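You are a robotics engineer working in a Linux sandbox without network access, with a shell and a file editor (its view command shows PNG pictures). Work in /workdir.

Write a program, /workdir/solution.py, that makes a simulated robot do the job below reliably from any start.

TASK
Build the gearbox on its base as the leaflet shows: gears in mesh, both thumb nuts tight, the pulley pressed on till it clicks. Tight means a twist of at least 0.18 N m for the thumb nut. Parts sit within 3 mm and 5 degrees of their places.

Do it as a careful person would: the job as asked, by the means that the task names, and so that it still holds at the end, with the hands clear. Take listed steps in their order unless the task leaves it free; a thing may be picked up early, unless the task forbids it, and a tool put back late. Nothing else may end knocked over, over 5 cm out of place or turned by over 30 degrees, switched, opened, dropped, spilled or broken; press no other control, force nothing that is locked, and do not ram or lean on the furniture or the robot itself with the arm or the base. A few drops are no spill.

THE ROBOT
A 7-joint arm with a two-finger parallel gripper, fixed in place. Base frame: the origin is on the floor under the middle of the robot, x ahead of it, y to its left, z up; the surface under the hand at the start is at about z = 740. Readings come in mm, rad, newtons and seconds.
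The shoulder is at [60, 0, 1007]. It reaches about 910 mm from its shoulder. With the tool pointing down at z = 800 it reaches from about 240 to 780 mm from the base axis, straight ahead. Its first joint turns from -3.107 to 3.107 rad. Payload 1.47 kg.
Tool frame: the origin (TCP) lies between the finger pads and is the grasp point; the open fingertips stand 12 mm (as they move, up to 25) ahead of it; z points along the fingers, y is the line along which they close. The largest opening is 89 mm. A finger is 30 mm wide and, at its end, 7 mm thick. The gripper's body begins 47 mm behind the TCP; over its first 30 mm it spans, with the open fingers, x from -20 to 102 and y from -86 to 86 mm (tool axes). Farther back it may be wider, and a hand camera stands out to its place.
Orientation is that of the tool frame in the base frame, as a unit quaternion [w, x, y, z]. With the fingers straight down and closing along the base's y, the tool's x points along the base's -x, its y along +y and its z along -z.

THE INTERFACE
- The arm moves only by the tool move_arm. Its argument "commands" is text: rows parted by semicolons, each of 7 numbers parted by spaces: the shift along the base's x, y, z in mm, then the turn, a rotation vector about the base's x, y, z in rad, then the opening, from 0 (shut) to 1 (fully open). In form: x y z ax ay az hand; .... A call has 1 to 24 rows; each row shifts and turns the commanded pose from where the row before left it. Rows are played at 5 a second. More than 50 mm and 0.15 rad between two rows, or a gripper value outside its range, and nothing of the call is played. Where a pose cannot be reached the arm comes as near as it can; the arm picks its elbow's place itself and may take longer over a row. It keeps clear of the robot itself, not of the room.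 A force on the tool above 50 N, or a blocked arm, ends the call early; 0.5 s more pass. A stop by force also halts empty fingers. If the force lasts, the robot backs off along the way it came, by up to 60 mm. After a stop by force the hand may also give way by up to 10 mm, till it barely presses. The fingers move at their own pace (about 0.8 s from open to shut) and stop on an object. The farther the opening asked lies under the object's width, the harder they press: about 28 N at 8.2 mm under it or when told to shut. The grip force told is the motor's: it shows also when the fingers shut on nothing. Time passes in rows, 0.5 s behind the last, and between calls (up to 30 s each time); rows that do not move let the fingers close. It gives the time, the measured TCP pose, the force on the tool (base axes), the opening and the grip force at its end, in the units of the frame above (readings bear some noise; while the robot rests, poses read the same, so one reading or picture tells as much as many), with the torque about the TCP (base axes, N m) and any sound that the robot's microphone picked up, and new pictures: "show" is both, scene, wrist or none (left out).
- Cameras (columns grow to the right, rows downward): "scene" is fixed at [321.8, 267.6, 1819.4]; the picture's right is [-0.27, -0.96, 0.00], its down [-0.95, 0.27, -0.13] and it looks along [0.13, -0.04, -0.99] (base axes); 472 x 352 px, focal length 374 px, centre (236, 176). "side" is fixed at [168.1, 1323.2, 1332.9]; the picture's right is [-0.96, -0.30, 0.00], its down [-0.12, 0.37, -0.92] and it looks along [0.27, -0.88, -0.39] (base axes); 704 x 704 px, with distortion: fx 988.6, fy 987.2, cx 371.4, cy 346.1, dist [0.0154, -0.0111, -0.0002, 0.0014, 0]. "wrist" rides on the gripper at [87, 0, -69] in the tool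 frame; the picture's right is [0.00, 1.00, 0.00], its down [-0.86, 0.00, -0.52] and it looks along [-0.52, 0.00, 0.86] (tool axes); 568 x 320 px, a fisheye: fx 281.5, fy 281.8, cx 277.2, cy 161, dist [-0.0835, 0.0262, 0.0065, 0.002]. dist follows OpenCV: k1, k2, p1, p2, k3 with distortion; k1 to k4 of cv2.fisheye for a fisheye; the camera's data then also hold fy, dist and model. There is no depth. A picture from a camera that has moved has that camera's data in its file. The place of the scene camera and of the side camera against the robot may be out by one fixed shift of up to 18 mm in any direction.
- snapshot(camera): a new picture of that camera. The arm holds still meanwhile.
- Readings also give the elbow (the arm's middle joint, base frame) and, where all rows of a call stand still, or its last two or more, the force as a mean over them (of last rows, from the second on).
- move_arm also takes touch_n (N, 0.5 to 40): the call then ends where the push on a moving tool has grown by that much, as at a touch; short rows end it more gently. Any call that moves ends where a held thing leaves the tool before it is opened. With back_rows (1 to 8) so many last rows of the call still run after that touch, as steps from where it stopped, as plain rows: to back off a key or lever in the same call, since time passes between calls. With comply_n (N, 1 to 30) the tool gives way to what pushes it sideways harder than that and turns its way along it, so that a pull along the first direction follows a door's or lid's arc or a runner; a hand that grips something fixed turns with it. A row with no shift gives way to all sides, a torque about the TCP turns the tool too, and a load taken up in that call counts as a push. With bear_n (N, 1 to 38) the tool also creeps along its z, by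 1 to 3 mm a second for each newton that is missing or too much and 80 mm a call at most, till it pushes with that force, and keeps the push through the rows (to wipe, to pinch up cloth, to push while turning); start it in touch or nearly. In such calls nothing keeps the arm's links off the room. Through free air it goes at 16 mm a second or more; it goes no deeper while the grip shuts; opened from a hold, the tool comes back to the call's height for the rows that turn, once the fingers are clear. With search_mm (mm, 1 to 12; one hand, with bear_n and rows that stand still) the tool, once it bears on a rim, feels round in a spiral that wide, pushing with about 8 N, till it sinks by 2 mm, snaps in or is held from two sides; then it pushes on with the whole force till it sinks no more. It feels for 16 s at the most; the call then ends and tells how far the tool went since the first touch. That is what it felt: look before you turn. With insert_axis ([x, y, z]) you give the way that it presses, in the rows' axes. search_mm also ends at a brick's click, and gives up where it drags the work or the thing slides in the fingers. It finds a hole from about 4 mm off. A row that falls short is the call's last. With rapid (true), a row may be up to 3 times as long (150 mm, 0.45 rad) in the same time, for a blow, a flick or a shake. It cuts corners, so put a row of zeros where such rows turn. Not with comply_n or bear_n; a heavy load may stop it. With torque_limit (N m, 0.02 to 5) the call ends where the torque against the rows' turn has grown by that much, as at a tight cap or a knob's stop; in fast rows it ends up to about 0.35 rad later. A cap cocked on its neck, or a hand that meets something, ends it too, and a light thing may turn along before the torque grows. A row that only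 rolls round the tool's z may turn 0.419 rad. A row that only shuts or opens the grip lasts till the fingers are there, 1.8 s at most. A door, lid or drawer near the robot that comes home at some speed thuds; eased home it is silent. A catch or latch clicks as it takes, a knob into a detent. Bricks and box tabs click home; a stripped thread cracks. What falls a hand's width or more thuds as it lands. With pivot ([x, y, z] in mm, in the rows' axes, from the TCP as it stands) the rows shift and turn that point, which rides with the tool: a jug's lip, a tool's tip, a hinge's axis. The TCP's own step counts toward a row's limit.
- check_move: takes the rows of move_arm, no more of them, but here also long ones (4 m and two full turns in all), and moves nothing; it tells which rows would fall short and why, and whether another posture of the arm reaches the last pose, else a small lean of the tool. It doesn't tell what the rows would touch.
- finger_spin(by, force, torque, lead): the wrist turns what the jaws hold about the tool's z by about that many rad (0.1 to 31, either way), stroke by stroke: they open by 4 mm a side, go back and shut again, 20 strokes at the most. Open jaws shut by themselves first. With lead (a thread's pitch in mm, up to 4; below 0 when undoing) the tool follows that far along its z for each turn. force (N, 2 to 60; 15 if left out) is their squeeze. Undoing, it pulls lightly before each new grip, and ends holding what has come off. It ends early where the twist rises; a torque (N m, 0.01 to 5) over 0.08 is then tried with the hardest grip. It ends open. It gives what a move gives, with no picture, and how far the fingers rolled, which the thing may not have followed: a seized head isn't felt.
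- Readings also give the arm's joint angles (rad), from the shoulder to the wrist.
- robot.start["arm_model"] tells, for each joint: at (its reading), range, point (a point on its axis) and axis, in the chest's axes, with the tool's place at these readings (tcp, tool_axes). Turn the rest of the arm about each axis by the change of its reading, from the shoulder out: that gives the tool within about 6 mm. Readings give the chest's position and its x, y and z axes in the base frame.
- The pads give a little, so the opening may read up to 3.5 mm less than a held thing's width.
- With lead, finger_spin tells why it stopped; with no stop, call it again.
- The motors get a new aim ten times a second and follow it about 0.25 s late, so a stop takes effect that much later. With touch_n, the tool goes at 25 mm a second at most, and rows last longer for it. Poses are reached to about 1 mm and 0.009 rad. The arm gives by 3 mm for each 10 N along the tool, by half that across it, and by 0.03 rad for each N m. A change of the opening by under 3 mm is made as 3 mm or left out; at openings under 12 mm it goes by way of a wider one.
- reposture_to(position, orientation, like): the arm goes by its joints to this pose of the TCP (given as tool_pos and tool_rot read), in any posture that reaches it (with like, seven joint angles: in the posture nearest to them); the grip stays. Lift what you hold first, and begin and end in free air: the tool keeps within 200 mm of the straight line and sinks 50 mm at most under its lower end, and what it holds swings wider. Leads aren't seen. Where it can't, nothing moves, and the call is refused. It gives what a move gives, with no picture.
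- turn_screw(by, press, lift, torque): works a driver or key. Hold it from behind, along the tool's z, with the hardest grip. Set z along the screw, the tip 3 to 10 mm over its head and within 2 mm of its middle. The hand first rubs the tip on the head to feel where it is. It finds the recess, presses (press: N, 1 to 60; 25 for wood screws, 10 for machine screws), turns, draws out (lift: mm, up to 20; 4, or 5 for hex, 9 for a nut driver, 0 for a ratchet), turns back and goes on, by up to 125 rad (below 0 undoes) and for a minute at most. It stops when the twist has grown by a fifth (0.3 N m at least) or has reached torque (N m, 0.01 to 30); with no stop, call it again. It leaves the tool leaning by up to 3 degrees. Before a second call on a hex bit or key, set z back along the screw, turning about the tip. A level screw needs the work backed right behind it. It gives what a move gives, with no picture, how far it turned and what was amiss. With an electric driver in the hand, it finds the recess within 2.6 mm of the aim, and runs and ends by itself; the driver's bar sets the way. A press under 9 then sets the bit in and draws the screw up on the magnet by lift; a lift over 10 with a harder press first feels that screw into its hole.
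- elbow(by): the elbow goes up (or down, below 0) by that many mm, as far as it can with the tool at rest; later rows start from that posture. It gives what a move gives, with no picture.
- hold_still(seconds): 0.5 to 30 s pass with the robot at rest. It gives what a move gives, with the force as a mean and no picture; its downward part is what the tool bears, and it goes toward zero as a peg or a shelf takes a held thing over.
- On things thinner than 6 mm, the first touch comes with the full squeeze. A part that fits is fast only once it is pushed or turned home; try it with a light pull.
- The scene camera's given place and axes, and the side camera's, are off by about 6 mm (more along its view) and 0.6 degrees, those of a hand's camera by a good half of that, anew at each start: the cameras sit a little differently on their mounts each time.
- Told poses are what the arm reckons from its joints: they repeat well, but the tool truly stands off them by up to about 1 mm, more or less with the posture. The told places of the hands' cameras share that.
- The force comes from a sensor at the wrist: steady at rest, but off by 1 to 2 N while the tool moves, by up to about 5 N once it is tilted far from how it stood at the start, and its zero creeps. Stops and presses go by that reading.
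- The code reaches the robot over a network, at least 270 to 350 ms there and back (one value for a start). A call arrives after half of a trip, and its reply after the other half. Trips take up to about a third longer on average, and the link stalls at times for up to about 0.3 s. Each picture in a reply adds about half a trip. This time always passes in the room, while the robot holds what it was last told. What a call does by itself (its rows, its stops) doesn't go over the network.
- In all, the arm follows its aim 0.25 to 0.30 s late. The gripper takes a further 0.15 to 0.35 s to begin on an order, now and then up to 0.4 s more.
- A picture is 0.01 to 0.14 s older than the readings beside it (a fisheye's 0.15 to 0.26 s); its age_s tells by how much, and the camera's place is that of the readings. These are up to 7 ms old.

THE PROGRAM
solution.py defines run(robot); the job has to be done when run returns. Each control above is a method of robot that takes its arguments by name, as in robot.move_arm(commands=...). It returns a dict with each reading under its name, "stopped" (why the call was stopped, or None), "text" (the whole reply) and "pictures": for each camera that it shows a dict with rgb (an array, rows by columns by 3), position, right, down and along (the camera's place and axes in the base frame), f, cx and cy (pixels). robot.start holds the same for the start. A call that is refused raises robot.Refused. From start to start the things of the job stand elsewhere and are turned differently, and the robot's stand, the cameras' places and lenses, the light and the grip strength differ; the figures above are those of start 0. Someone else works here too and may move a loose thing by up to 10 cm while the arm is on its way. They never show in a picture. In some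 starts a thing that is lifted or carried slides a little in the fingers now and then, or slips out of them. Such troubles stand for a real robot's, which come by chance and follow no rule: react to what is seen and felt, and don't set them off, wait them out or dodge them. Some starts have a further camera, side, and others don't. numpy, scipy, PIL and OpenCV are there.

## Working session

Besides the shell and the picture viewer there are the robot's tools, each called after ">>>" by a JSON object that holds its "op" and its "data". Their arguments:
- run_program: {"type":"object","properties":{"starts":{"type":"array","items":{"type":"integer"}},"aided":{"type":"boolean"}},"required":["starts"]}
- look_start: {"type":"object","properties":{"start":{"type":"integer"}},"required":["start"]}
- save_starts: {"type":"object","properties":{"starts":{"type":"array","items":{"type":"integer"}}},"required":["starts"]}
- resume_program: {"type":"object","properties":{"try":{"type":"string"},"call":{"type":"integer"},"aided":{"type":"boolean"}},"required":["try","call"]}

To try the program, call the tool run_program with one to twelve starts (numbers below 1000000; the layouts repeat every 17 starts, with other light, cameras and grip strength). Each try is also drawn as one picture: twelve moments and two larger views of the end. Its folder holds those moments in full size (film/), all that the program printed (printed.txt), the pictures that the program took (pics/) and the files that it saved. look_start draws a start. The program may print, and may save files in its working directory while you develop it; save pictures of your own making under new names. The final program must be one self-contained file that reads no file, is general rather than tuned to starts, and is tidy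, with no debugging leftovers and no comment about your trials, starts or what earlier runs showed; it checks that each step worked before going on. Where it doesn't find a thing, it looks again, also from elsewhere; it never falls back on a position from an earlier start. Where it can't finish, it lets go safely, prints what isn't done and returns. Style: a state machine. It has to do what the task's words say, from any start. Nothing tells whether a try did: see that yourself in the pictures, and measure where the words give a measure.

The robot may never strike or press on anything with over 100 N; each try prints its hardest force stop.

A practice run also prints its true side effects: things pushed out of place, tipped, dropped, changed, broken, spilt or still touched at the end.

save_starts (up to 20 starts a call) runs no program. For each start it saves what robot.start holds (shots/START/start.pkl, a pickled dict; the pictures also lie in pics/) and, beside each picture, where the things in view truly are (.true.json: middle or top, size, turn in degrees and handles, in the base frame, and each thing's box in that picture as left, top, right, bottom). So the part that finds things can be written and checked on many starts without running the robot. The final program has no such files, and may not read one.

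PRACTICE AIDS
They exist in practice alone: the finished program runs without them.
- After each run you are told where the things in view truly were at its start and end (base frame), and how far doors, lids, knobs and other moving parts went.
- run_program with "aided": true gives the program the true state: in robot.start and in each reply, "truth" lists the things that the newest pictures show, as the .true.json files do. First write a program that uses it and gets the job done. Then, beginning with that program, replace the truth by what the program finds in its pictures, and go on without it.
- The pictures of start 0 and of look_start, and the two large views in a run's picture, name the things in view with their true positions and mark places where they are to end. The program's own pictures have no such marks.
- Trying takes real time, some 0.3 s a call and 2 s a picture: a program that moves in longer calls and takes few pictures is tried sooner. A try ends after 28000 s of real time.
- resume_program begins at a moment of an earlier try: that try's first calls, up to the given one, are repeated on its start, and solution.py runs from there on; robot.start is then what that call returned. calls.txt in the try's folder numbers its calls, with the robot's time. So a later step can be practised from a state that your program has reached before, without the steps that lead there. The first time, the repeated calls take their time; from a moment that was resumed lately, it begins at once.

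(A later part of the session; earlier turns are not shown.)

```bash
cd /workdir; cat src/p7_build.py | head -420
```

```text
# ---------------------------------------------------------------- the state machine

OVERVIEWS = ((470, 50), (450, -200), (430, 280))
CALIBRATION_POSES = ((0, -60, 100, 90, 35), (-10, -25, 95, 125, 0), (25, 10, 115, 65, -15), (-10, 0, 95, 0, 0),
                     (25, -10, 115, -65, -15), (-10, 25, 95, -115, 0), (0, 60, 100, -90, 35))  # from the base; heading, pitch
SURVEY_SHIFTS = ((0, 0, 0), (30, 35, 0), (-15, -35, 0))
CLEAR_Z = TABLE_Z + 108  # above every part
TIGHT, THREAD_PITCH = 0.18, 1.25
MAX_ATTEMPTS = MAX_HOPS = 14
HOPS = sorted((1.7 * vec(i + j / 2, 0.87 * j, 0) for i, j in grid(range(-6, 7), range(-6, 7))), key=lambda hop: norm(hop * (1, 2, 0)))


class State(Enum):
    CALIBRATE = auto()
    SURVEY = auto()
    SEARCH = auto()
    CHOOSE = auto()
    MEASURE = auto()
    APPROACH = auto()
    GRASP = auto()
    CARRY = auto()
    SET_DOWN = auto()
    ALIGN = auto()
    INSERT = auto()
    HOP = auto()
    MESH = auto()
    RELEASE = auto()
    VERIFY = auto()
    SPIN = auto()
    TIGHTEN = auto()
    PRESS = auto()
    ADVANCE = auto()
    RECOVER = auto()
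    FINISH = auto()
    END = auto()


class Builder:
    """Each state is a method of the same name that does its work and names the next state."""

    def __init__(self, robot):
        self.robot, self.arm = robot, Arm(robot)
        self.todo, self.flaws = list(STEPS), []
        self.bench = self.terrain = self.wood = None
        self.plan = self.grip = self.place = self.last_seen = self.mate_phase = None
        self.views, self.snags = [], []
        self.attempts = self.surveys = self.hops = 0
        self.offset, self.turn, self.lift, self.tare = ORIGIN, 0.0, 0.0, ORIGIN
        self.felt_seated, self.spun = False, 0.0

    def run(self):
        state, troubles = State.CALIBRATE, 0
        while state is not State.END:
            try:
                state = getattr(self, state.name.lower())()
            except Dropped:
                state = State.RECOVER
            except (Bumped, self.robot.Refused):
                troubles += 1
                state = State.RECOVER if troubles < MAX_ATTEMPTS else State.FINISH
        undone = self.flaws + [f"{step.kind.name} not fitted" for step in self.todo]
        print("Not done: " + ", ".join(undone) if undone else "The gearbox is built.")

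    @property
    def step(self):
        return self.todo[0]

    @property
    def kinds_due(self):
        return [step.kind for step in self.todo]

    @property
    def kind(self):
        return self.plan.part.kind

    def seat_at(self, height):
        return self.bench.base @ Frame(vec(0, self.step.y, height))

    def retry(self, state):
        self.attempts += 1
        return state if self.attempts <= MAX_ATTEMPTS else State.FINISH

    # ------------------------------------------------------------ getting about and looking

    def travel(self, goal, then=(), **options):
        """Goes to the goal over everything in between, a held part no higher than it has to be."""
        cloud = [BODY, finger_points(round(self.arm.opening))] + ([self.grip.held.out(self.kind.skin)] if self.grip else [])
        all_known = len(self.bench.loose) + 1 >= len(self.todo)
        floor = TABLE_Z if self.grip and all_known else CLEAR_Z
        return self.arm.move(*way_over(self.terrain, self.arm, goal, np.vstack(cloud), floor), *then, step=32, **options)

    def view(self):
        return name_colours(self.arm.view(), self.wood)

    def look_down(self, spots, heading=None):
        views = []
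        for spot in spots:
            self.travel(viewpoint(self.terrain, spot, self.arm.heading if heading is None else heading), look=True)
            views.append(self.view())
        return views

    def back_off(self, look=False):
        """Rises straight up with the fingers as they are, and opens them once they are clear."""
        arm = self.arm
        arm.move(arm.aim.moved(UP * max(10, CLEAR_Z - arm.pose.out(finger_points(round(arm.opening)))[:, 2].min())), step=15)
        arm.move(grip=FULL_OPENING, look=look)

    def let_go(self, opening):
        self.grip = self.arm.load_width = None
        self.arm.move(grip=opening)

    def refit_base(self, views):
        """Follows the base, which is not fixed to the bench."""
        bench = self.bench
        base, score = fit_pose(bench.gearbox, bench.base, views, SLIDING, FROM_AFAR)
        if score < 0.25 and (rough := find_base(views)):
            base, score = fit_pose(bench.gearbox, Frame(vec(*rough.p[:2], base.p[2]), rough.R), views, SLIDING, FROM_AFAR)
        if score > 0.25:
            bench.base = base

    # ------------------------------------------------------------ finding things

    def calibrate(self):
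        """Finds the base, then the camera's true seat on the hand, then the deck's height by touch."""
        arm = self.arm
        for x, y in OVERVIEWS:
            arm.move(Frame(vec(x, y, TABLE_Z + 280), tool_axes(0, 25 * DEG)), grip=FULL_OPENING)
            arm.straighten()
            arm.move(look=True)
            self.wood = wood_colour([arm.view()])
            base = find_base([self.view()])
            if base is None:
                continue
            views = []
            for *offset, heading, pitch in CALIBRATION_POSES:
                arm.move(Frame(base.p + offset, tool_axes(heading * DEG, pitch * DEG)), look=True)
                views.append(arm.view())
            base, mount, score = calibrate(views, base)
            if score > 0.4:
                error = self.touch_deck(base)
                arm.mount = mount.moved(-UP * error)
                self.bench = Bench(Frame(base.p + UP * error, rot(UP * base.yaw)))
                self.terrain = self.bench.terrain()
                return State.SURVEY
        return State.FINISH

    def touch_deck(self, base):
        """How much higher the fingertips find the deck than the camera did."""
        arm = self.arm
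        touch = Frame(base.p + UP * tip_reach(32), tool_axes(base.yaw - math.pi / 2))
        arm.move(touch.moved(UP * 80), touch.moved(UP * 5), grip=32)
        arm.move(touch.moved(UP * -4), step=0.6, touch_n=3)
        error = np.clip(arm.pose.p[2] - touch.p[2], -2, 2)
        self.back_off()
        return error

    def survey(self):
        """Looks over the whole bench, each time from somewhat different places."""
        self.surveys += 1
        if self.surveys > len(SURVEY_SHIFTS):
            return State.FINISH
        rows = [(-115, y, 0) for y in range(-400, 401, 100)] + [(45, y, 0) for y in range(350, -351, -100)]
        views = self.look_down(self.bench.base.p + rows + SURVEY_SHIFTS[self.surveys - 1], math.pi / 2)
        if not self.bench.boards:
            self.bench.chart(views)
        self.bench.take_stock(views, self.kinds_due, self.bench.base.p, 330, 560, LIKELY)
        self.terrain = self.bench.terrain()
        return State.CHOOSE

    def search(self):
        """Looks around the place where a part was last seen."""
        self.terrain = self.bench.terrain()
        views = self.look_down(self.last_seen + 80 * compass(np.arange(5) * 0.4 * math.pi + self.attempts))
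        self.bench.take_stock(views, self.kinds_due, self.last_seen, 150, 150, PROBABLE)
        self.terrain = self.bench.terrain()
        return State.SURVEY if self.kind in self.bench.missing(self.kinds_due) and self.surveys < len(SURVEY_SHIFTS) else State.CHOOSE

    # ------------------------------------------------------------ picking a part up

    def goals(self, part):
        """Where the part may go: to its seat if it is due, else to a spot on the bench."""
        step, seats = self.step, []
        if part.kind is step.kind:
            drop = max(0.5, min((step.mouth, *step.ledges)) - step.seat - 4.5)
            seats = [Goal(way, 25 * DEG, drop=drop, final=True) for way in both_ways(part.kind, self.seat_at(step.seat))]
        return seats + resting_goals(part, self.bench.roomy_spots(self.terrain))

    def plan_for(self, part):
        return plan_transfer(part, self.goals(part), self.bench.terrain(without=part), self.snags)

    def best_plan(self):
        """The handiest of the parts that lie on the gearbox, else of those that are due, else of their neighbours."""
        bench = self.bench
        strays = [part for part in bench.loose if bench.over_base(part.skin, 5)]
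        for wanted in filter(None, (strays, [part for part in bench.loose if part.kind is self.step.kind])):
            neighbours = sorted((part for part in bench.loose if part not in wanted), key=lambda part: norm(part.skin - wanted[0].centre).min())
            for parts in [wanted] + [[part] for part in neighbours[:3] if norm(part.skin - wanted[0].centre).min() < 80]:
                plans = list(filter(None, (self.plan_for(part) for part in parts if not bench.is_covered(part))))
                if plans:
                    return min(plans, key=lambda plan: plan.cost - 2 * plan.part.score)
        return None

    def choose(self):
        self.terrain = self.bench.terrain()
        if self.arm.is_twisted():
            self.travel(Frame(vec(*OVERVIEWS[0], TABLE_Z + 220), tool_axes(0, 25 * DEG)))
            self.arm.straighten()
        plan = self.best_plan()
        if plan is None:
            return State.SURVEY
        self.plan = plan
        if self.step.mate:
            self.mate_phase = self.read_mate()
        return self.retry(State.MEASURE)

    def read_mate(self):
        mate = next(part for part in self.bench.built if part.kind is self.step.mate)
        band = [band for band in mate.kind.bands if band.teeth][-1]
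        return tooth_phase(band, mate.pose, self.look_down(mate.pose.out([(-12, 0, 0), (12, 0, 0)])))

    def measure(self):
        """Looks at the part from above: it may have been moved."""
        part, heading = self.plan.part, heading_of(self.plan.pick.tool)
        self.last_seen = part.centre
        self.views = self.look_down(part.centre + 45 * compass(heading + vec(-1, 1) * math.pi / 2), heading)
        if part.pose.tilt > 0.01:
            self.views += self.look_down([part.centre + 85 * compass(heading)], heading)
        self.bench.loose.remove(part)
        part = find_again(part, self.views)
        if part is None:
            return State.SEARCH
        if self.is_seated(part):
            return self.after_seating(part)
        self.bench.loose.append(part)
        plan = self.plan_for(part)
        self.plan = plan or self.plan
        return State.APPROACH if plan else State.CHOOSE

    def approach(self):
        """Comes close, ready to grip, and measures the part once more."""
        part, pick = self.plan.part, self.plan.pick
        self.terrain = self.bench.terrain()
        hover = pick.tool.moved(-pick.tool.axis * (tip_reach(pick.opening) + 14 - pick.tool.into(part.skin)[:, 2].min()))
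        hover = hover.moved(UP * max(0, -headroom(self.terrain, hover.p, hover.R, pick.opening, 1)))
        self.travel(hover.moved(UP * max(0, CLEAR_Z + 35 - hover.p[2])), [hover], grip=pick.opening, look=True)
        closer = best_of(refine(part.kind, part.pose, self.views + [self.view()], blurs) for blurs in (FROM_NEAR, FROM_AFAR))
        if closer.score < 0.7 * part.score or norm(closer.centre - part.centre) > 4:
            self.back_off()
            return self.retry(State.MEASURE)
        shift = Frame(closer.centre, swing(part.pose.axis, closer.pose.axis * np.sign(closer.pose.axis @ part.pose.axis)))
        pick.tool = (closer.pose @ part.pose.inverse() if part.kind is PLATE else shift @ Frame(-part.centre)) @ pick.tool
        return State.GRASP

    def grasp(self):
        arm, plan = self.arm, self.plan
        tool = plan.pick.tool
        self.bench.loose.remove(plan.part)
        lined_up = tool.moved(tool.axis * tool.into(arm.aim.p)[2])
        if not arm.move(lined_up, tool.moved(-tool.axis * 4), tool.moved(-tool.axis * 2), tool, touch_n=4):
            arm.move(tool, step=1, touch_n=3)
        if norm(arm.pose.p - tool.p) < 2.5:
            arm.move(grip=0)
            held = plan.grip.held.moved(arm.pose.into(tool.p) * (1, 0, 1))
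            if abs(arm.opening - plan.grip.width) < 2.5 and self.lift_free(Grip(held, plan.grip.width)):
                return State.CARRY
            self.let_go(plan.pick.opening)
        self.snags.append(tool)
        self.back_off()
        return State.SEARCH

    def lift_free(self, grip):
        """Lifts the gripped part a little; one that holds fast is put back."""
        arm = self.arm
        start, tare = arm.aim, arm.force[2]
        self.grip, self.hops, arm.load_width = grip, 0, arm.opening
        self.terrain = self.bench.terrain()
        if not arm.move(start.moved(UP * 16), step=8, touch_n=9):
            stuck = arm.force[2] < tare - 8
            arm.move(start.moved(UP * (0 if stuck else 16)), step=8)
            return not stuck
        return True

    def carry(self):
        """Brings the part over its seat or, if the grip does not allow that, over a free spot."""
        self.place = best_place(self.kind, self.grip, self.goals(self.plan.part), self.terrain)
        if self.place is None:
            return State.RECOVER
        load, final = (self.place.tool @ self.grip.held).out(self.kind.skin), self.place.goal.final
        height = max(-self.terrain.gaps(load, 1).min(), final * (self.step.mouth - self.step.seat))
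        self.travel(self.place.tool.moved(UP * (height + 12)), look=final)
        return State.ALIGN if final else State.SET_DOWN

    def set_down(self):
        arm, place = self.arm, self.place
        arm.move(place.tool.moved(UP * -4), step=1.5, touch_n=3)
        pose = arm.pose @ self.grip.held
        self.let_go(place.opening + 4)
        self.back_off()
        self.bench.loose.append(Part(self.kind, pose, LIKELY))
        return State.CHOOSE

    # ------------------------------------------------------------ putting it in

    def align(self):
        """Looks whether the part has slid down in the fingers, and where the base now stands."""
        view, kind = self.view(), self.kind
        expected, sag = view.tool @ self.grip.held, -unit(UP + view.tool.R @ self.plan.pick.tool.R[2])
        fits = [fit_part(kind, expected.moved(slide * sag), [view], freedoms([5 * sag, view.tool.R[:, 1]])) for slide in (0, 3, 6, 9)]
        seen = best_of(fits) if best_of(fits).score > max(0.3, 1.25 * fits[0].score) else fits[0]
        slide = (seen.centre - expected.out(kind.middle)) @ sag
        if slide > 1.5:
            self.grip.held = view.tool.inverse() @ expected.moved(slide * sag)
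        self.offset, self.turn, self.lift, self.tare = ORIGIN, 0.0, 0.0, self.arm.force
        if self.step.mate:
            phase = tooth_phase(kind.bands[0], seen.pose, [view]) + wrap(heading_of(self.place.tool) - heading_of(view.tool))
            towards, teeth = self.bench.base.yaw - math.pi / 2, kind.bands[0].teeth
            self.turn = wrap(math.pi - 12 * (self.mate_phase - towards) - teeth * (phase - towards - math.pi)) / teeth
        view.free = view.free & ~view.silhouette(seen.solids, grow=4)
        self.refit_base([view])
        if kind is PLATE:
            self.turn = wrap(self.bench.base.yaw - (self.place.tool @ self.grip.held).yaw, math.pi)
        return State.INSERT

    def tool_at(self, height):
        """The tool pose that has the part upright over its seat, with its foot at this height."""
        carried = self.place.tool @ self.grip.held
        upright = swing(carried.axis, self.place.goal.pose.axis) @ carried.R
        middle = self.seat_at(height).out(self.kind.middle) + self.offset
        return Frame(middle, rot(UP * self.turn) @ upright) @ Frame(-self.kind.middle) @ self.grip.held.inverse()

    def height(self):
        return self.arm.pose.p[2] - self.tool_at(0).p[2]

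    def lower(self, goal, push):
        """Lifts the part if it has caught, then lowers it till it is stopped, slowly wherever it may catch."""
        heights, catches = [self.height() + self.lift] * 2, vec(self.step.mouth, self.step.seat, *self.step.ledges)
        while heights[-1] > goal:
            heights.append(max(goal, heights[-1] - np.clip(abs(catches - heights[-1]).min() - 2, 0.7, 40)))
        self.arm.move(self.arm.aim.moved(UP * self.lift), *map(self.tool_at, heights), touch_n=push)
        self.lift = 0.0
        return heights[0] - self.height()

    def insert(self):
        """Lowers the part onto its seat, giving way to what pushes it sideways."""
        step = self.step
        goal = step.seat + self.place.drop
        for push in (3, 4, 5, 7, 9):
            progress = self.lower(goal - 0.3, push)
            height, sideways = self.height(), (self.arm.force - self.tare) * (1, 1, 0)
            self.felt_seated = height < goal + 1.5
            if self.felt_seated:
                return State.RELEASE
            if any(abs(height - ledge) < 1.5 for ledge in step.ledges):
                return State.MESH
            if norm(sideways) < 1 and (height > step.mouth - 1 or (progress < 0.5 and push > 4)):
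                break
            self.offset = self.offset + 0.15 * sideways
        if height < min((step.mouth, *step.ledges)) - 2 and height < max(goal + 5, step.mouth - 10):
            return State.RELEASE
        return State.MESH if step.ledges and height < step.mouth - 10 else State.HOP

    def hop(self):
        """The part has met a rim: tries again a little to the side."""
        self.hops += 1
        self.offset, self.lift = rot(UP * self.arm.heading) @ HOPS[self.hops], 3.0
        return State.INSERT if self.hops <= MAX_HOPS else State.RECOVER

    def mesh(self):
        """Turns a gear on: pressed lightly on the hexagon till its flats drop in, or lifted off the other gear's teeth."""
        self.hops += 1
        height, pitch = self.height(), 2 * math.pi / self.kind.bands[0].teeth
        way = -1 if self.turn > 0 else 1
        if self.kind is OUTPUT_GEAR and height > np.mean(self.step.ledges) - 0.3 and self.hops % 3:
            first = self.turn - way * pitch * round(2.5 - abs(self.turn) / pitch)
            poses = [self.tool_at(height + 3)]
            for self.turn, rise in [(first, 3), (first, -0.9)] + [(first + way * pitch * n / 4, -0.9) for n in range(1, 21)]:
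                poses.append(self.tool_at(height + rise))
            self.arm.move(*poses)
        else:
            self.turn, self.lift = self.turn + 0.38 * pitch * (1 if self.turn < 2 * pitch else -9.5), 1.2
        return State.INSERT if self.hops <= MAX_HOPS else State.RECOVER

    def release(self):
        self.let_go(self.place.opening)
        self.back_off(look=True)
        return State.VERIFY

    def verify(self):
        """Looks whether the part sits at its seat; if it is caught higher up it counts as loose again."""
        step, bench = self.step, self.bench
        self.terrain, self.last_seen = bench.terrain(), self.seat_at(step.seat).p
        views = [self.view()]
        for sides in ([], [-60, 60]) if self.felt_seated else ([-60, 60],):
            views += self.look_down([bench.base.out((x, step.y, 0)) for x in sides])
            if sides:
                self.refit_base(views)
            fits = [fit_part(step.kind, self.seat_at(height), views, RISING) for height in np.arange(step.home, step.mouth + 3, 3)]
            seated = best_of(filter(self.is_seated, fits))
            other = refine(step.kind, best_of(fits).pose, views, FROM_AFAR) if sides else best_of(fits)
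            if seated and seated.score > 0.25 and (seated.score > 0.8 * other.score or norm(seated.centre - other.centre) < 2.5):
                return self.after_seating(seated)
        if other.score < PROBABLE:
            return State.SEARCH
        bench.loose.append(other)
        return State.CHOOSE

    def is_seated(self, part):
        x, y, z = self.seat_at(0).into(part.pose.p)
        return part.kind is self.step.kind and part.pose.tilt < 0.15 and math.hypot(x, y) < 3 and self.step.home - 3 < z < self.step.seat + 2.5

    def after_seating(self, part):
        if part.kind is NUT:
            return State.TIGHTEN if self.spun and self.bench.base.into(part.pose.p)[2] < self.step.home + 2.5 else State.SPIN
        return State.PRESS if part.kind is PULLEY and not self.has_clicked() else State.ADVANCE

    # ------------------------------------------------------------ driving it home

    def over_seat(self, tips, opening):
```

```bash
cd /workdir; cat src/p7_build.py | tail -n +421
```

```text
        """The tool straight down over this step's seat, with the fingertips at this height."""
        return Frame(self.seat_at(tips + tip_reach(opening)).p, tool_axes(self.bench.base.yaw + math.pi / 2))

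    def reach_nut(self):
        """Puts the open fingers around the nut; tells whether they got there."""
        around = self.over_seat(self.step.home + 8, 28)
        if norm(self.arm.pose.p - around.p) > 10:
            self.travel(around.moved(UP * 25), grip=38)
        return self.arm.move(around, step=4, touch_n=5) or self.arm.move(around, step=1, touch_n=5)

    def spin(self):
        """Runs the nut down its thread; one that has bound too early is cocked and is run back first."""
        arm = self.arm
        if self.spun and self.reach_nut():
            arm.adopt(self.robot.finger_spin(by=-min(self.spun + math.pi, 31), force=28))
            arm.move(grip=38)
        self.spun = 0.0
        while self.spun < 20 * math.pi and self.reach_nut():
            arm.adopt(self.robot.finger_spin(by=4 * math.pi, force=25, torque=0.25, lead=THREAD_PITCH))
            self.spun += max(arm.reply["fingers rolled"], 1.0)
            if arm.reply["stopped"]:
                break
        self.back_off(look=True)
        return self.retry(State.VERIFY)

    def tighten(self):
        """Twists the nut with the hardest grip till the fingers slip, and reads the twist that it has taken."""
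        arm, twists, self.spun = self.arm, [0.0, 0.0], 0.0
        while len(twists) < 30 and twists[-2] < TIGHT + 0.015 and self.reach_nut():
            zero = arm.twist
            arm.move(grip=0)
            for angle in [90] + [4] * 9:
                arm.move(arm.aim.moved(turn=UP * -angle * DEG))
                twists = sorted(twists + [arm.twist - zero])
                if twists[-2] > TIGHT + 0.03:
                    break
            arm.move(grip=38)
        self.back_off()
        if twists[-2] < TIGHT and self.attempts < 6:
            return self.retry(State.VERIFY)
        if twists[-2] < TIGHT:
            self.flaws.append(f"thumb nut twisted with {twists[-2]:.2f} N m only")
        return State.ADVANCE

    def press(self):
        """Presses the pulley down with the fingertips on both sides of the shaft till it clicks."""
        arm = self.arm
        on_top = self.over_seat(self.step.seat + PULLEY.height, 14)
        self.travel(on_top.moved(UP * 15), grip=14)
        arm.move(on_top.moved(UP * -1), step=1.5, touch_n=3)
        for push in (14, 20, 26, 32, 38):
            if not self.has_clicked():
                arm.move(rest=8, bear_n=push)
        arm.resync()
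        self.back_off(look=True)
        return self.retry(State.VERIFY)

    def has_clicked(self):
        return any("snap" in sound or "click" in sound for sound in self.arm.sounds)

    def advance(self):
        step = self.todo.pop(0)
        self.bench.gearbox.parts.append(Part(step.kind, Frame(vec(0, step.y, step.home))))
        self.attempts = self.surveys = 0
        self.snags, self.spun, self.arm.sounds = [], 0.0, []
        return State.CHOOSE if self.todo else State.FINISH

    # ------------------------------------------------------------ trouble and the end

    def recover(self):
        """Gets the hand empty and clear; a part that it still holds is laid on the bench."""
        arm, grip = self.arm, self.grip
        if self.plan is None:
            arm.move(arm.aim.moved(UP * max(1, TABLE_Z + 250 - arm.aim.p[2])))
            arm.straighten()
            return State.CALIBRATE
        if grip and arm.opening > arm.load_width - 3:
            self.place = best_place(self.kind, grip, [goal for goal in self.goals(self.plan.part) if not goal.final], self.terrain)
            self.place = self.place or self.plan.pick
            self.travel(self.place.tool.moved(UP * 20))
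            return State.SET_DOWN
        self.last_seen, self.felt_seated = (arm.pose @ grip.held).out(self.kind.middle) if grip else arm.pose.p, False
        at_seat = self.kind is self.step.kind and norm((self.last_seen - self.seat_at(0).p)[:2]) < 10
        self.let_go(min(arm.opening + 8, FULL_OPENING))
        self.back_off(look=at_seat)
        return State.VERIFY if at_seat else State.SEARCH

    def finish(self):
        with contextlib.suppress(Bumped, self.robot.Refused):
            self.let_go(min(self.arm.opening + 8, FULL_OPENING))
            self.arm.move(self.arm.aim.moved(UP * 80))
        return State.END


def run(robot):
    Builder(robot).run()
```

```bash
cd /workdir; cat src/p3_vision.py
```

```text
# ---------------------------------------------------------------- colours and maps

WOOD = vec(220, 200, 150)


def wood_colour(views):
    """How the bench looks to this camera in this light."""
    pixels = np.vstack([v.smooth[v.free][::7] for v in views]) + 6
    red, blue = np.log(pixels[:, 0] / pixels[:, 1]), np.log(pixels[:, 2] / pixels[:, 1])
    woody = (abs(red - 0.08) < 0.11) & (abs(blue + 0.27) < 0.15) & (pixels[:, 1] > np.median(pixels[:, 1]))
    return np.median(pixels[woody], 0) - 6 if woody.any() else WOOD


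def patches_of(mask):
    return cv2.findContours(mask.astype(np.uint8), cv2.RETR_EXTERNAL, cv2.CHAIN_APPROX_SIMPLE)[0]


def filled(mask, convex):
    """The mask without specks and with its small patches made solid."""
    mask = cv2.morphologyEx(cv2.medianBlur(mask.astype(np.uint8), 3), cv2.MORPH_CLOSE, disc(2))
    for patch in patches_of(mask):
        hull = cv2.convexHull(patch)
        if cv2.contourArea(hull) < 6000:
            cv2.drawContours(mask, [hull if convex else patch], 0, 1, cv2.FILLED)
    return mask > 0


def name_colours(view, wood):
    """Gives the view one mask for each colour of the kit."""
    r, g, b = np.moveaxis(view.smooth * (WOOD / wood).astype(np.float32) + 6, -1, 0)
    warm, yellow, value = np.log(r / g), np.log(g / b), np.maximum(np.maximum(r, g), b)
    bench = (abs(warm - 0.3 * yellow) < 0.07) & (abs(yellow - 0.28) < 0.17)
    board = (abs(warm - 0.26) < 0.09) & (abs(yellow - 0.08 - 1.3 * warm) < 0.1)
    level = np.r_[value[bench & view.free & (value > 70)], 1.45 * value[board & view.free & (value > 70)], 220]
    value = value / np.median(level)
    neutral = (abs(warm) < 0.065) & (abs(yellow - 0.03) < 0.13)
    masks = {
        "red": (warm > 0.22) & (warm > 1.5 * yellow + 0.06) & (value > 0.12),
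        "orange": (warm > 0.35) & (yellow > 0.75 * warm) & (yellow < 2.7 * warm) & (value > np.where(warm > 0.7, 0.3, 0.6)),
        "gold": ((yellow > 2.1 * warm + 0.3) | ((yellow > 1) & (yellow > 2 * warm))) & (warm > -0.1) & (warm < 0.75) & (value > 0.25),
        "green": (warm < -0.12) & (yellow > 0.25) & (value > 0.1),
        "blue": (warm < -0.25) & (yellow < -0.12) & (value > 0.15),
        "white": neutral & (value > 0.55),
        "steel": neutral & (value > 0.3),
        "black": ((value < 0.3) & (abs(warm - 0.2) < 0.35)) | (neutral & (value < 0.6)),
    }
    view.colours = {name: filled(mask & view.free, name in ("red", "green", "gold")) for name, mask in masks.items()}
    view.unexplained = {name: mask.copy() for name, mask in view.colours.items()}
    view.colours.update(bench=bench & (value > 0.35), board=board & (value > 0.3), teal=(warm < -0.2) & (abs(yellow) < 0.25))
    return view


class Map:
    """A level grid of square cells around a centre; layers over it are indexed by x, then y."""

    def __init__(self, centre, half_x, half_y, cell):
        self.cell, self.corner = cell, vec(centre[0] - half_x, centre[1] - half_y)
        xs, ys = np.arange(0, 2 * half_x + 1, cell), np.arange(0, 2 * half_y + 1, cell)
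        self.shape, self.xy = (len(xs), len(ys)), grid(xs, ys) + self.corner

    def at(self, z):
        return np.c_[self.xy, np.broadcast_to(z, len(self.xy))]

    def share(self, views, colour, z):
        """For each cell, were it at height z, the share of the views that show it in this colour."""
        cells = self.at(z)
        votes, total = np.zeros((2, len(cells)))
        for view in views:
            pixels = view.project(cells)
            weight = view.lookup(view.free, pixels) * (250 / norm(cells - view.camera.p)) ** 4
            votes += weight * view.lookup(view.colours[colour], pixels)
            total += weight
        return (votes / (total + 1e-6)).reshape(self.shape).astype(np.float32)

    def read(self, layer, points):
        index = np.clip(np.round((points[..., :2] - self.corner) / self.cell).astype(int), 0, np.array(self.shape) - 1)
        return layer[index[..., 0], index[..., 1]]

    def cover(self, layer, points, value):
        """Sets the cells under the convex hull of the points."""
        index = np.round((points[:, :2] - self.corner) / self.cell * 16).astype(np.int32)
        cv2.fillConvexPoly(layer, cv2.convexHull(index[:, ::-1].copy()), float(value), shift=4)

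    def match(self, patches, yaws, z):
        """The pose at which the patches (layer, x0, x1, y0, y1) stand out most from their rims, and by how much."""
        half = int(max(norm(vec(*patch[2::2])) for patch in patches) / self.cell) + 10
        cells = grid(*[np.arange(-half, half + 1) * self.cell] * 2, [0])
        best, best_contrast = None, -math.inf
        for yaw in yaws:
            x, y, _ = (cells @ rot(UP * yaw)).T.reshape(3, 2 * half + 1, -1)
            contrast = 0
            for layer, x0, x1, y0, y1 in patches:
                beyond = np.max([x0 - x, x - x1, y0 - y, y - y1], 0)
                inside = np.clip(0.5 - beyond / self.cell, 0, 1)
                rim = (beyond < 15) - inside
                contrast += cv2.filter2D(layer, -1, inside / inside.sum() - rim / rim.sum()) / len(patches)
            if contrast.max() > best_contrast:
                best, best_contrast = Frame(vec(*self.xy[contrast.argmax()], z), rot(UP * yaw)), contrast.max()
        return best, best_contrast


# ---------------------------------------------------------------- finding the base and calibrating

SLIDING = freedoms([5 * X, 5 * Y], [0.1 * UP])
RISING = freedoms([5 * UP])
TUMBLING = freedoms([5 * X, 5 * Y, 5 * UP], [0.5 * X, 0.5 * Y, 0.5 * UP])


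def find_base(views):
    """The rough pose of the blue deck that has a yellow label beside it, if the views show it."""
    area, z = Map(views[0].camera.p, 330, 450, 3.0), TABLE_Z + BASE_HEIGHT
    patches = [(area.share(views, "blue", z), -28, 28, -93, 93), (area.share(views, "gold", z - 12), -44, -30, -100, 100)]
    pose, contrast = area.match(patches, np.arange(0, 360, 3) * DEG, z)
    label = pose.out(grid((-41, -37, -33), np.arange(-90, 91, 5), [0]))
    return pose if contrast > 0.35 and area.read(patches[1][0], label).mean() > 0.25 else None


def calibrate(views, base):
    """Fits the bare base's pose and the camera's seat on the hand to pictures from several sides."""
    mount = NOMINAL_MOUNT
    for blur in (14, 12, 10, 8, 6, 5, 4, 3, 2, 1.5, 1, 0.8, 0.8):
        rows, offsets, weights = [np.zeros((1, 12))], [0.0], [0.0]
        for view in views:
            view.camera = view.tool @ mount
            points, tangents = visible_outline(Gearbox(), base, view)
            if len(points):
                sensitivity, offset, weight = match_edges(view, points, tangents, blur)
                rows.append(np.hstack([sensitivity, np.cross(points - base.p, sensitivity), -sensitivity @ view.tool.R,
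                                       -np.cross(points - view.camera.p, sensitivity) @ view.tool.R]))
                offsets.append(offset)
                weights.append(weight)
        rows, offsets, weights = np.vstack(rows), np.hstack(offsets), np.hstack(weights)
        damping = np.diag(vec(1, 1, 10, 1e6, 1e6, 1e3, 1, 1, 1, 1e6, 1e6, 1e6) * (blur ** 2 if blur > 2 else 0.001))
        step = np.linalg.solve(rows.T * weights @ rows + damping, rows.T @ (weights * offsets))
        base, mount = base.moved(step[:3], step[3:6]), mount.moved(step[6:9], step[9:])
    return base, mount, weights.mean()


# ---------------------------------------------------------------- finding loose parts

SURE, PROBABLE, LIKELY = 0.56, 0.45, 0.36
LEVELS = TABLE_Z + vec(0, BOARD_HEIGHT, BASE_HEIGHT)
FROM_NEAR, FROM_AFAR = (2.2, 1.5, 1.5, 1, 0.8, 0.8), (6, 5, 4, 3, 2.2, 1.5, 1, 0.8, 0.8)


def nearest_views(views, point, count):
    return sorted(views, key=lambda view: norm(view.camera.p - point))[:count]


def best_views(views, point):
    return nearest_views([view for view in views if view.sees(point)], point, 4)


def explain(views, solids, colour):
    """Takes a known thing out of the search for parts of any colour that it could be mistaken for."""
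    neutral = ["white", "steel", "black"]
    alike = [colour] if colour == "blue" else neutral if colour in neutral else neutral + ["red", "orange", "gold", colour]
    for view in views:
        elsewhere = ~view.silhouette([s for s in solids if view.camera.into(s)[:, 2].min() > 20], grow=3)
        for name in alike:
            view.unexplained[name] &= elsewhere


class Volume:
    """The space over an area's clear cells, with the pixel that each view shows each of its cells in."""
    levels = TABLE_Z + np.arange(4, 112, 4)

    def __init__(self, views, area, clear):
        self.area, self.sights = area, []
        for view in views:
            near = np.flatnonzero(clear & (norm(area.xy - view.camera.p[:2]) < 1.15 * (view.camera.p[2] - TABLE_Z) + 30))
            numbers = np.arange(view.free.size, dtype=np.int32).reshape(view.size) * view.free
            pixels = [view.lookup(numbers, view.project(area.at(z)[near])) for z in self.levels]
            self.sights.append((view, near, np.array(pixels)))

    def spots(self, colour, size, greatest):
        """Places where the views agree on an unexplained patch of this colour and size, clearest first."""
        total, count = np.zeros((2, len(self.levels), len(self.area.xy)), np.float32)
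        for view, near, pixels in self.sights:
            mask, scale = view.unexplained[colour], view.focal[0] / (view.camera.p[2] - TABLE_Z)
            _, labels, stats, _ = cv2.connectedComponentsWithStats(mask.view(np.uint8))
            small = mask & (stats[:, cv2.CC_STAT_AREA] < greatest * scale ** 2)[labels]
            patch = cv2.GaussianBlur(small.astype(np.float32), (0, 0), 0.3 * size * scale)
            around = cv2.blur(mask.astype(np.float32), (2 * int(1.5 * max(size, 12) * scale) + 1,) * 2)
            total[:, near] += np.sqrt(np.maximum(patch - 0.8 * around, 0)).ravel()[pixels] * (pixels > 0)
            count[:, near] += pixels > 0
        agreed = total / (np.maximum(count, 2) + 0.6)
        strength = agreed.max(0).reshape(self.area.shape)
        peaks = np.flatnonzero((strength >= cv2.dilate(strength, disc(0.6 * max(size, 12) / self.area.cell))) & (strength > 0.18))
        return [vec(*self.area.xy[i], self.levels[agreed[:, i].argmax()]) for i in sorted(peaks, key=lambda i: -strength.flat[i])]


def colour_match(kind, pose, views):
    """How well the part's colour fills its silhouette without spilling over it, from 0 to 1."""
    inside = area = spilt = 0
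    for view in views:
        body = view.silhouette([pose.out(solid) for solid in kind.paint])
        near, far = (cv2.dilate(body.view(np.uint8), np.ones((width, width), np.uint8)) for width in (5, 13))
        body &= ~view.silhouette([pose.out(solid) for solid in kind.unpainted])
        inside += np.count_nonzero(body & view.colours[kind.colour])
        spilt += np.count_nonzero((far > near) & view.unexplained[kind.colour])
        area += np.count_nonzero(body & view.free)
    expected = 0.85 if kind.colour != "steel" else 0.15 if abs(pose.axis[2]) > 0.7 else 0.5
    return min(1.0, inside / (expected * area + spilt + 1))


def mirrors_bench(kind, axis):
    """Lying steel mirrors the bench at its flanks: it shows no outline, only a pale stripe along its back."""
    return kind.colour == "steel" and abs(axis[2]) < 0.6


def gleam(kind, pose, views):
    """How well the views agree with the pale stripe of a lying steel part, up to 1."""
    radius = max(kind.bands, key=lambda band: band.high - band.low).radius
    along, across = np.arange(-9, kind.height + 9.1, 1.5)[:, None], np.linspace(-1.5, 1.5, 11) * radius
    stripe = np.clip(0.5 + np.minimum(along, kind.height - along) / 3, 0, 1) * np.exp(-(across / (0.52 * radius)) ** 2)
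    total, count = 0.0, 0.1
    for view in views:
        eye, sky = unit(np.array([pose.into(view.camera.p), pose.R[2]]) * (1, 1, 0))
        patch = 0.8 * radius * unit(eye + sky) + along[..., None] * UP + across[:, None] * vec(-eye[1], eye[0], 0)
        pixels = view.project(pose.out(patch))
        seen = view.lookup(view.free, pixels)
        if (share := seen.mean()) > 0.4:
            red, _, blue = view.sample(pixels)[seen].T
            pale = np.minimum(red, blue) / (np.maximum(red, blue) + 30)
            expected, found = (unit(values - values.mean()) for values in (stripe[seen], np.maximum(pale, np.median(pale))))
            total, count = total + share * expected @ found, count + share
    return total / count


def fit_gleam(kind, pose, views, freedom):
    def moved(amount):
        return pose.moved(*np.split(freedom @ amount, 2), pose.out(kind.middle))

    size = freedom.shape[1]
    fit = minimize(lambda amount: 0.002 * amount @ amount - gleam(kind, moved(amount), views), np.zeros(size), method="Nelder-Mead",
                   options=dict(initial_simplex=0.3 * np.eye(size + 1, size, -1), xatol=0.02, fatol=1e-3, maxfev=250))
    return moved(fit.x), max(-fit.fun, 0) ** 3


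def fit_part(kind, pose, views, freedom, blurs=FROM_NEAR):
    """The part fitted from a first guess, scored by its shape and its colour."""
    pose, shape = fit_gleam(kind, pose, views, freedom) if mirrors_bench(kind, pose.axis) else fit_pose(kind, pose, views, freedom, blurs)
    part = Part(kind, upended(kind, pose) if kind.either_way and pose.axis[2] < 0 else pose)
    sunk = part.skin[:, 2].min() < TABLE_Z - 4
    part.score = shape / kind.clarity * (0.3 + 0.7 * colour_match(kind, pose, views)) / (1 + sunk)
    return part


def upended(kind, pose):
    return pose @ Frame(UP * kind.height, rot(Y * math.pi))


def best_of(parts):
    return max(filter(None, parts), key=lambda part: part.score, default=None)


def is_slender(kind):
    return kind.height > 3 * kind.radius


def refine(kind, pose, views, blurs=FROM_NEAR):
    """The part fitted freely, or resting square on a level surface if that fits about as well."""
    free = fit_part(kind, pose, views, TUMBLING, blurs)
    lying = len(kind.bands) == 1 and free.pose.tilt > 1
    level = LEVELS[np.argmin(abs(LEVELS - (underside := free.centre[2] - kind.radius if lying else free.pose.p[2])))]
    misfit = max(abs(free.pose.tilt - lying * math.pi / 2) / (20 * DEG), abs(level - underside) / 5)
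    if kind is PLATE or misfit > 1:
        return free
    if lying:
        flat = Frame(vec(*free.centre[:2], level + kind.radius), swing(UP, unit(free.pose.axis * (1, 1, 0)))) @ Frame(-kind.middle)
    else:
        flat = Frame(vec(*free.pose.out(UP * kind.height)[:2], level))
    square = fit_part(kind, flat, views, SLIDING)
    return Part(kind, square.pose, max(square.score, free.score)) if square.score > (0.74 + 0.14 * misfit) * free.score else free


def fit_resting(kind, spot, views, levels, axes, tries):
    """The best fit of a part that rests with one of these axes at one of these levels and has its colour at the spot."""
    guesses = []
    for axis, level in itertools.product(axes, levels):
        R = swing(UP, axis)
        heights = (kind.skin - kind.heart) @ R[2]
        if level - 10 < spot[2] < level + np.ptp(heights) + 14:
            z = level - heights.min()
            evenly_coloured = is_slender(kind) and not kind.unpainted
            place = spot if evenly_coloured and axis[2] > 0.7 else np.mean([v.on_level(v.project(spot), z) for v in views], 0)
            along = 30 if evenly_coloured and axis[2] < 0.7 else 12
            shifts = grid(np.arange(-along, along + 1, 1.5), np.arange(-12, 13, 1.5), [0]) @ rot(-UP * bearing_of(axis))
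            pose = Frame(vec(*place[:2], z) - R @ kind.heart, R)
            if mirrors_bench(kind, axis):
                slid = [pose.moved(axis * shift) for shift in (-14, 0, 14)]
                guesses.append(max(((pose, gleam(kind, pose, views[:2])) for pose in slid), key=lambda guess: guess[1]))
            else:
                guesses.append(sweep(kind, pose, views, shifts))
    return best_of(refine(kind, pose, views) for pose, _ in sorted(guesses, key=lambda guess: -guess[1])[:tries])


def fit_upright(kind, spot, views, levels):
    return fit_resting(kind, spot, views, levels, [UP], 2)


def fit_any_way(kind, spot, views, levels):
    tilts, turns = ((68, 80, 90, 100, 112), 36) if is_slender(kind) else ((20, 40, 60, 90, 120, 150), 12)
    axes = [-UP] + [math.sin(t * DEG) * compass(a) + math.cos(t * DEG) * UP for t in tilts for a in np.arange(turns) * 2 * math.pi / turns]
    return best_of([fit_upright(kind, spot, views, levels),
                    fit_resting(kind, spot, views, levels, [axis for axis in axes if axis[2] > -0.01 or not kind.either_way], 10)])


def find_again(part, views):
    """The part as new views show it, or None if it is no longer about where it was."""
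    kind, spot, levels = part.kind, part.pose.out(part.kind.heart), np.r_[LEVELS, part.skin[:, 2].min()]
    fit = refine(kind, part.pose, views)
    for search in (fit_upright, fit_any_way) if kind is not PLATE else ():
        if fit.score < SURE or fit.pose.tilt > 0.01:
            fit = best_of([fit, search(kind, spot, views, levels)])
    return fit if fit.score > LIKELY else None


def find_plate(views, area):
    """The best fit of the plate to the blue that is not yet explained."""
    for view in views:
        view.colours["spare blue"] = view.unexplained["blue"]
    fits = []
    for z in TABLE_Z + vec(3, 21):
        pose, contrast = area.match([(area.share(views, "spare blue", z + 5), -28, 28, -93, 93)], np.arange(-90, 90, 3) * DEG, z)
        if contrast > 0.3:
            near = nearest_views(views, pose.p, 4)
            fits.append(fit_part(PLATE, pose, near, TUMBLING * (1, 1, 1, 0.1, 0.1, 0.2), FROM_AFAR))
    return best_of(fits)


def find_parts(views, area, clear, wanted, hints, levels_at, least_score):
    """Looks for the wanted kinds of part over the area's clear cells; the hints are likely places for shafts."""
    wanted, found = list(wanted), []
    volume = Volume(views, area, clear)

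    def accept(fits, least):
        for part in sorted(filter(None, fits), key=lambda fit: -fit.score):
            if part.kind in wanted and part.score > least and not any(part.contains(p.centre) or p.contains(part.centre) for p in found):
                wanted.remove(part.kind)
                found.append(part)
                explain(views, part.solids, part.kind.colour)

    def spots_for(kind):
        size, greatest = kind.paint_radius * (0.9 if kind.colour == "steel" else 1.8), 1500 + 6 * kind.radius * max(kind.radius, kind.height)
        return [spot for spot in volume.spots(kind.colour, size, greatest)
                if spot[2] < max(levels_at(spot)) + max(kind.height, 2 * kind.radius)][:wanted.count(kind) + 9]

    def fits_at(spots, kind, fit, enough):
        good = []
        for spot in spots:
            near = best_views(views, spot)
            if len(near) > 1 and len(good) < enough and not any(p.contains(spot) for p in good + found):
                if part := fit(kind, spot, near, levels_at(spot)):
                    good += [part] * bool(part.score > PROBABLE)
                    yield part

    if PLATE in wanted:
        accept([find_plate(views, area)], LIKELY)
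    for colour in ("orange", "red", "green", "gold", "white", "black", "steel"):
        fits = []
        for kind in [kind for kind in dict.fromkeys(wanted) if kind.colour == colour]:
            ends = volume.spots("black", 2 * kind.bore, 1500)[:8] if kind is STANDOFF else []
            fits += fits_at([hint + kind.heart for hint in hints if is_slender(kind)] + spots_for(kind) + ends, kind, fit_upright, math.inf)
        accept(fits, SURE)
        for kind in [kind for kind in dict.fromkeys(wanted) if kind.colour == colour]:
            unsure = [p.pose.out(kind.heart) for p in sorted(fits, key=lambda p: -p.score) if p.kind is kind and p.score > LIKELY]
            fits += fits_at(unsure + spots_for(kind), kind, fit_any_way, wanted.count(kind))
        accept(fits, least_score)
    return found


def tooth_phase(band, pose, views):
    """The compass direction of one of an upright gear's teeth."""
    angles = np.arange(band.teeth * 16) * 2 * math.pi / (band.teeth * 16)
    wave = 0
    for view in views:
        radii = vec(band.root - 1.5, band.root + 1.5, band.root + 2.3, band.root + 3.1)
        pixels = view.project(pose.out(UP * band.high) + radii[:, None, None] * compass(angles))
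        colours = view.sample(pixels)
        likeness = -norm(colours[1:] - colours[0]).mean(0).reshape(band.teeth, -1)
        likeness = (likeness - likeness.mean(1, keepdims=True)) / (likeness.std(1, keepdims=True) + 8)
        seen = view.lookup(view.free, pixels).all(0).reshape(band.teeth, -1).all(1)
        wave += np.sum(likeness[seen] * np.exp(1j * band.teeth * angles[:16]))
    return np.angle(wave) / band.teeth
```

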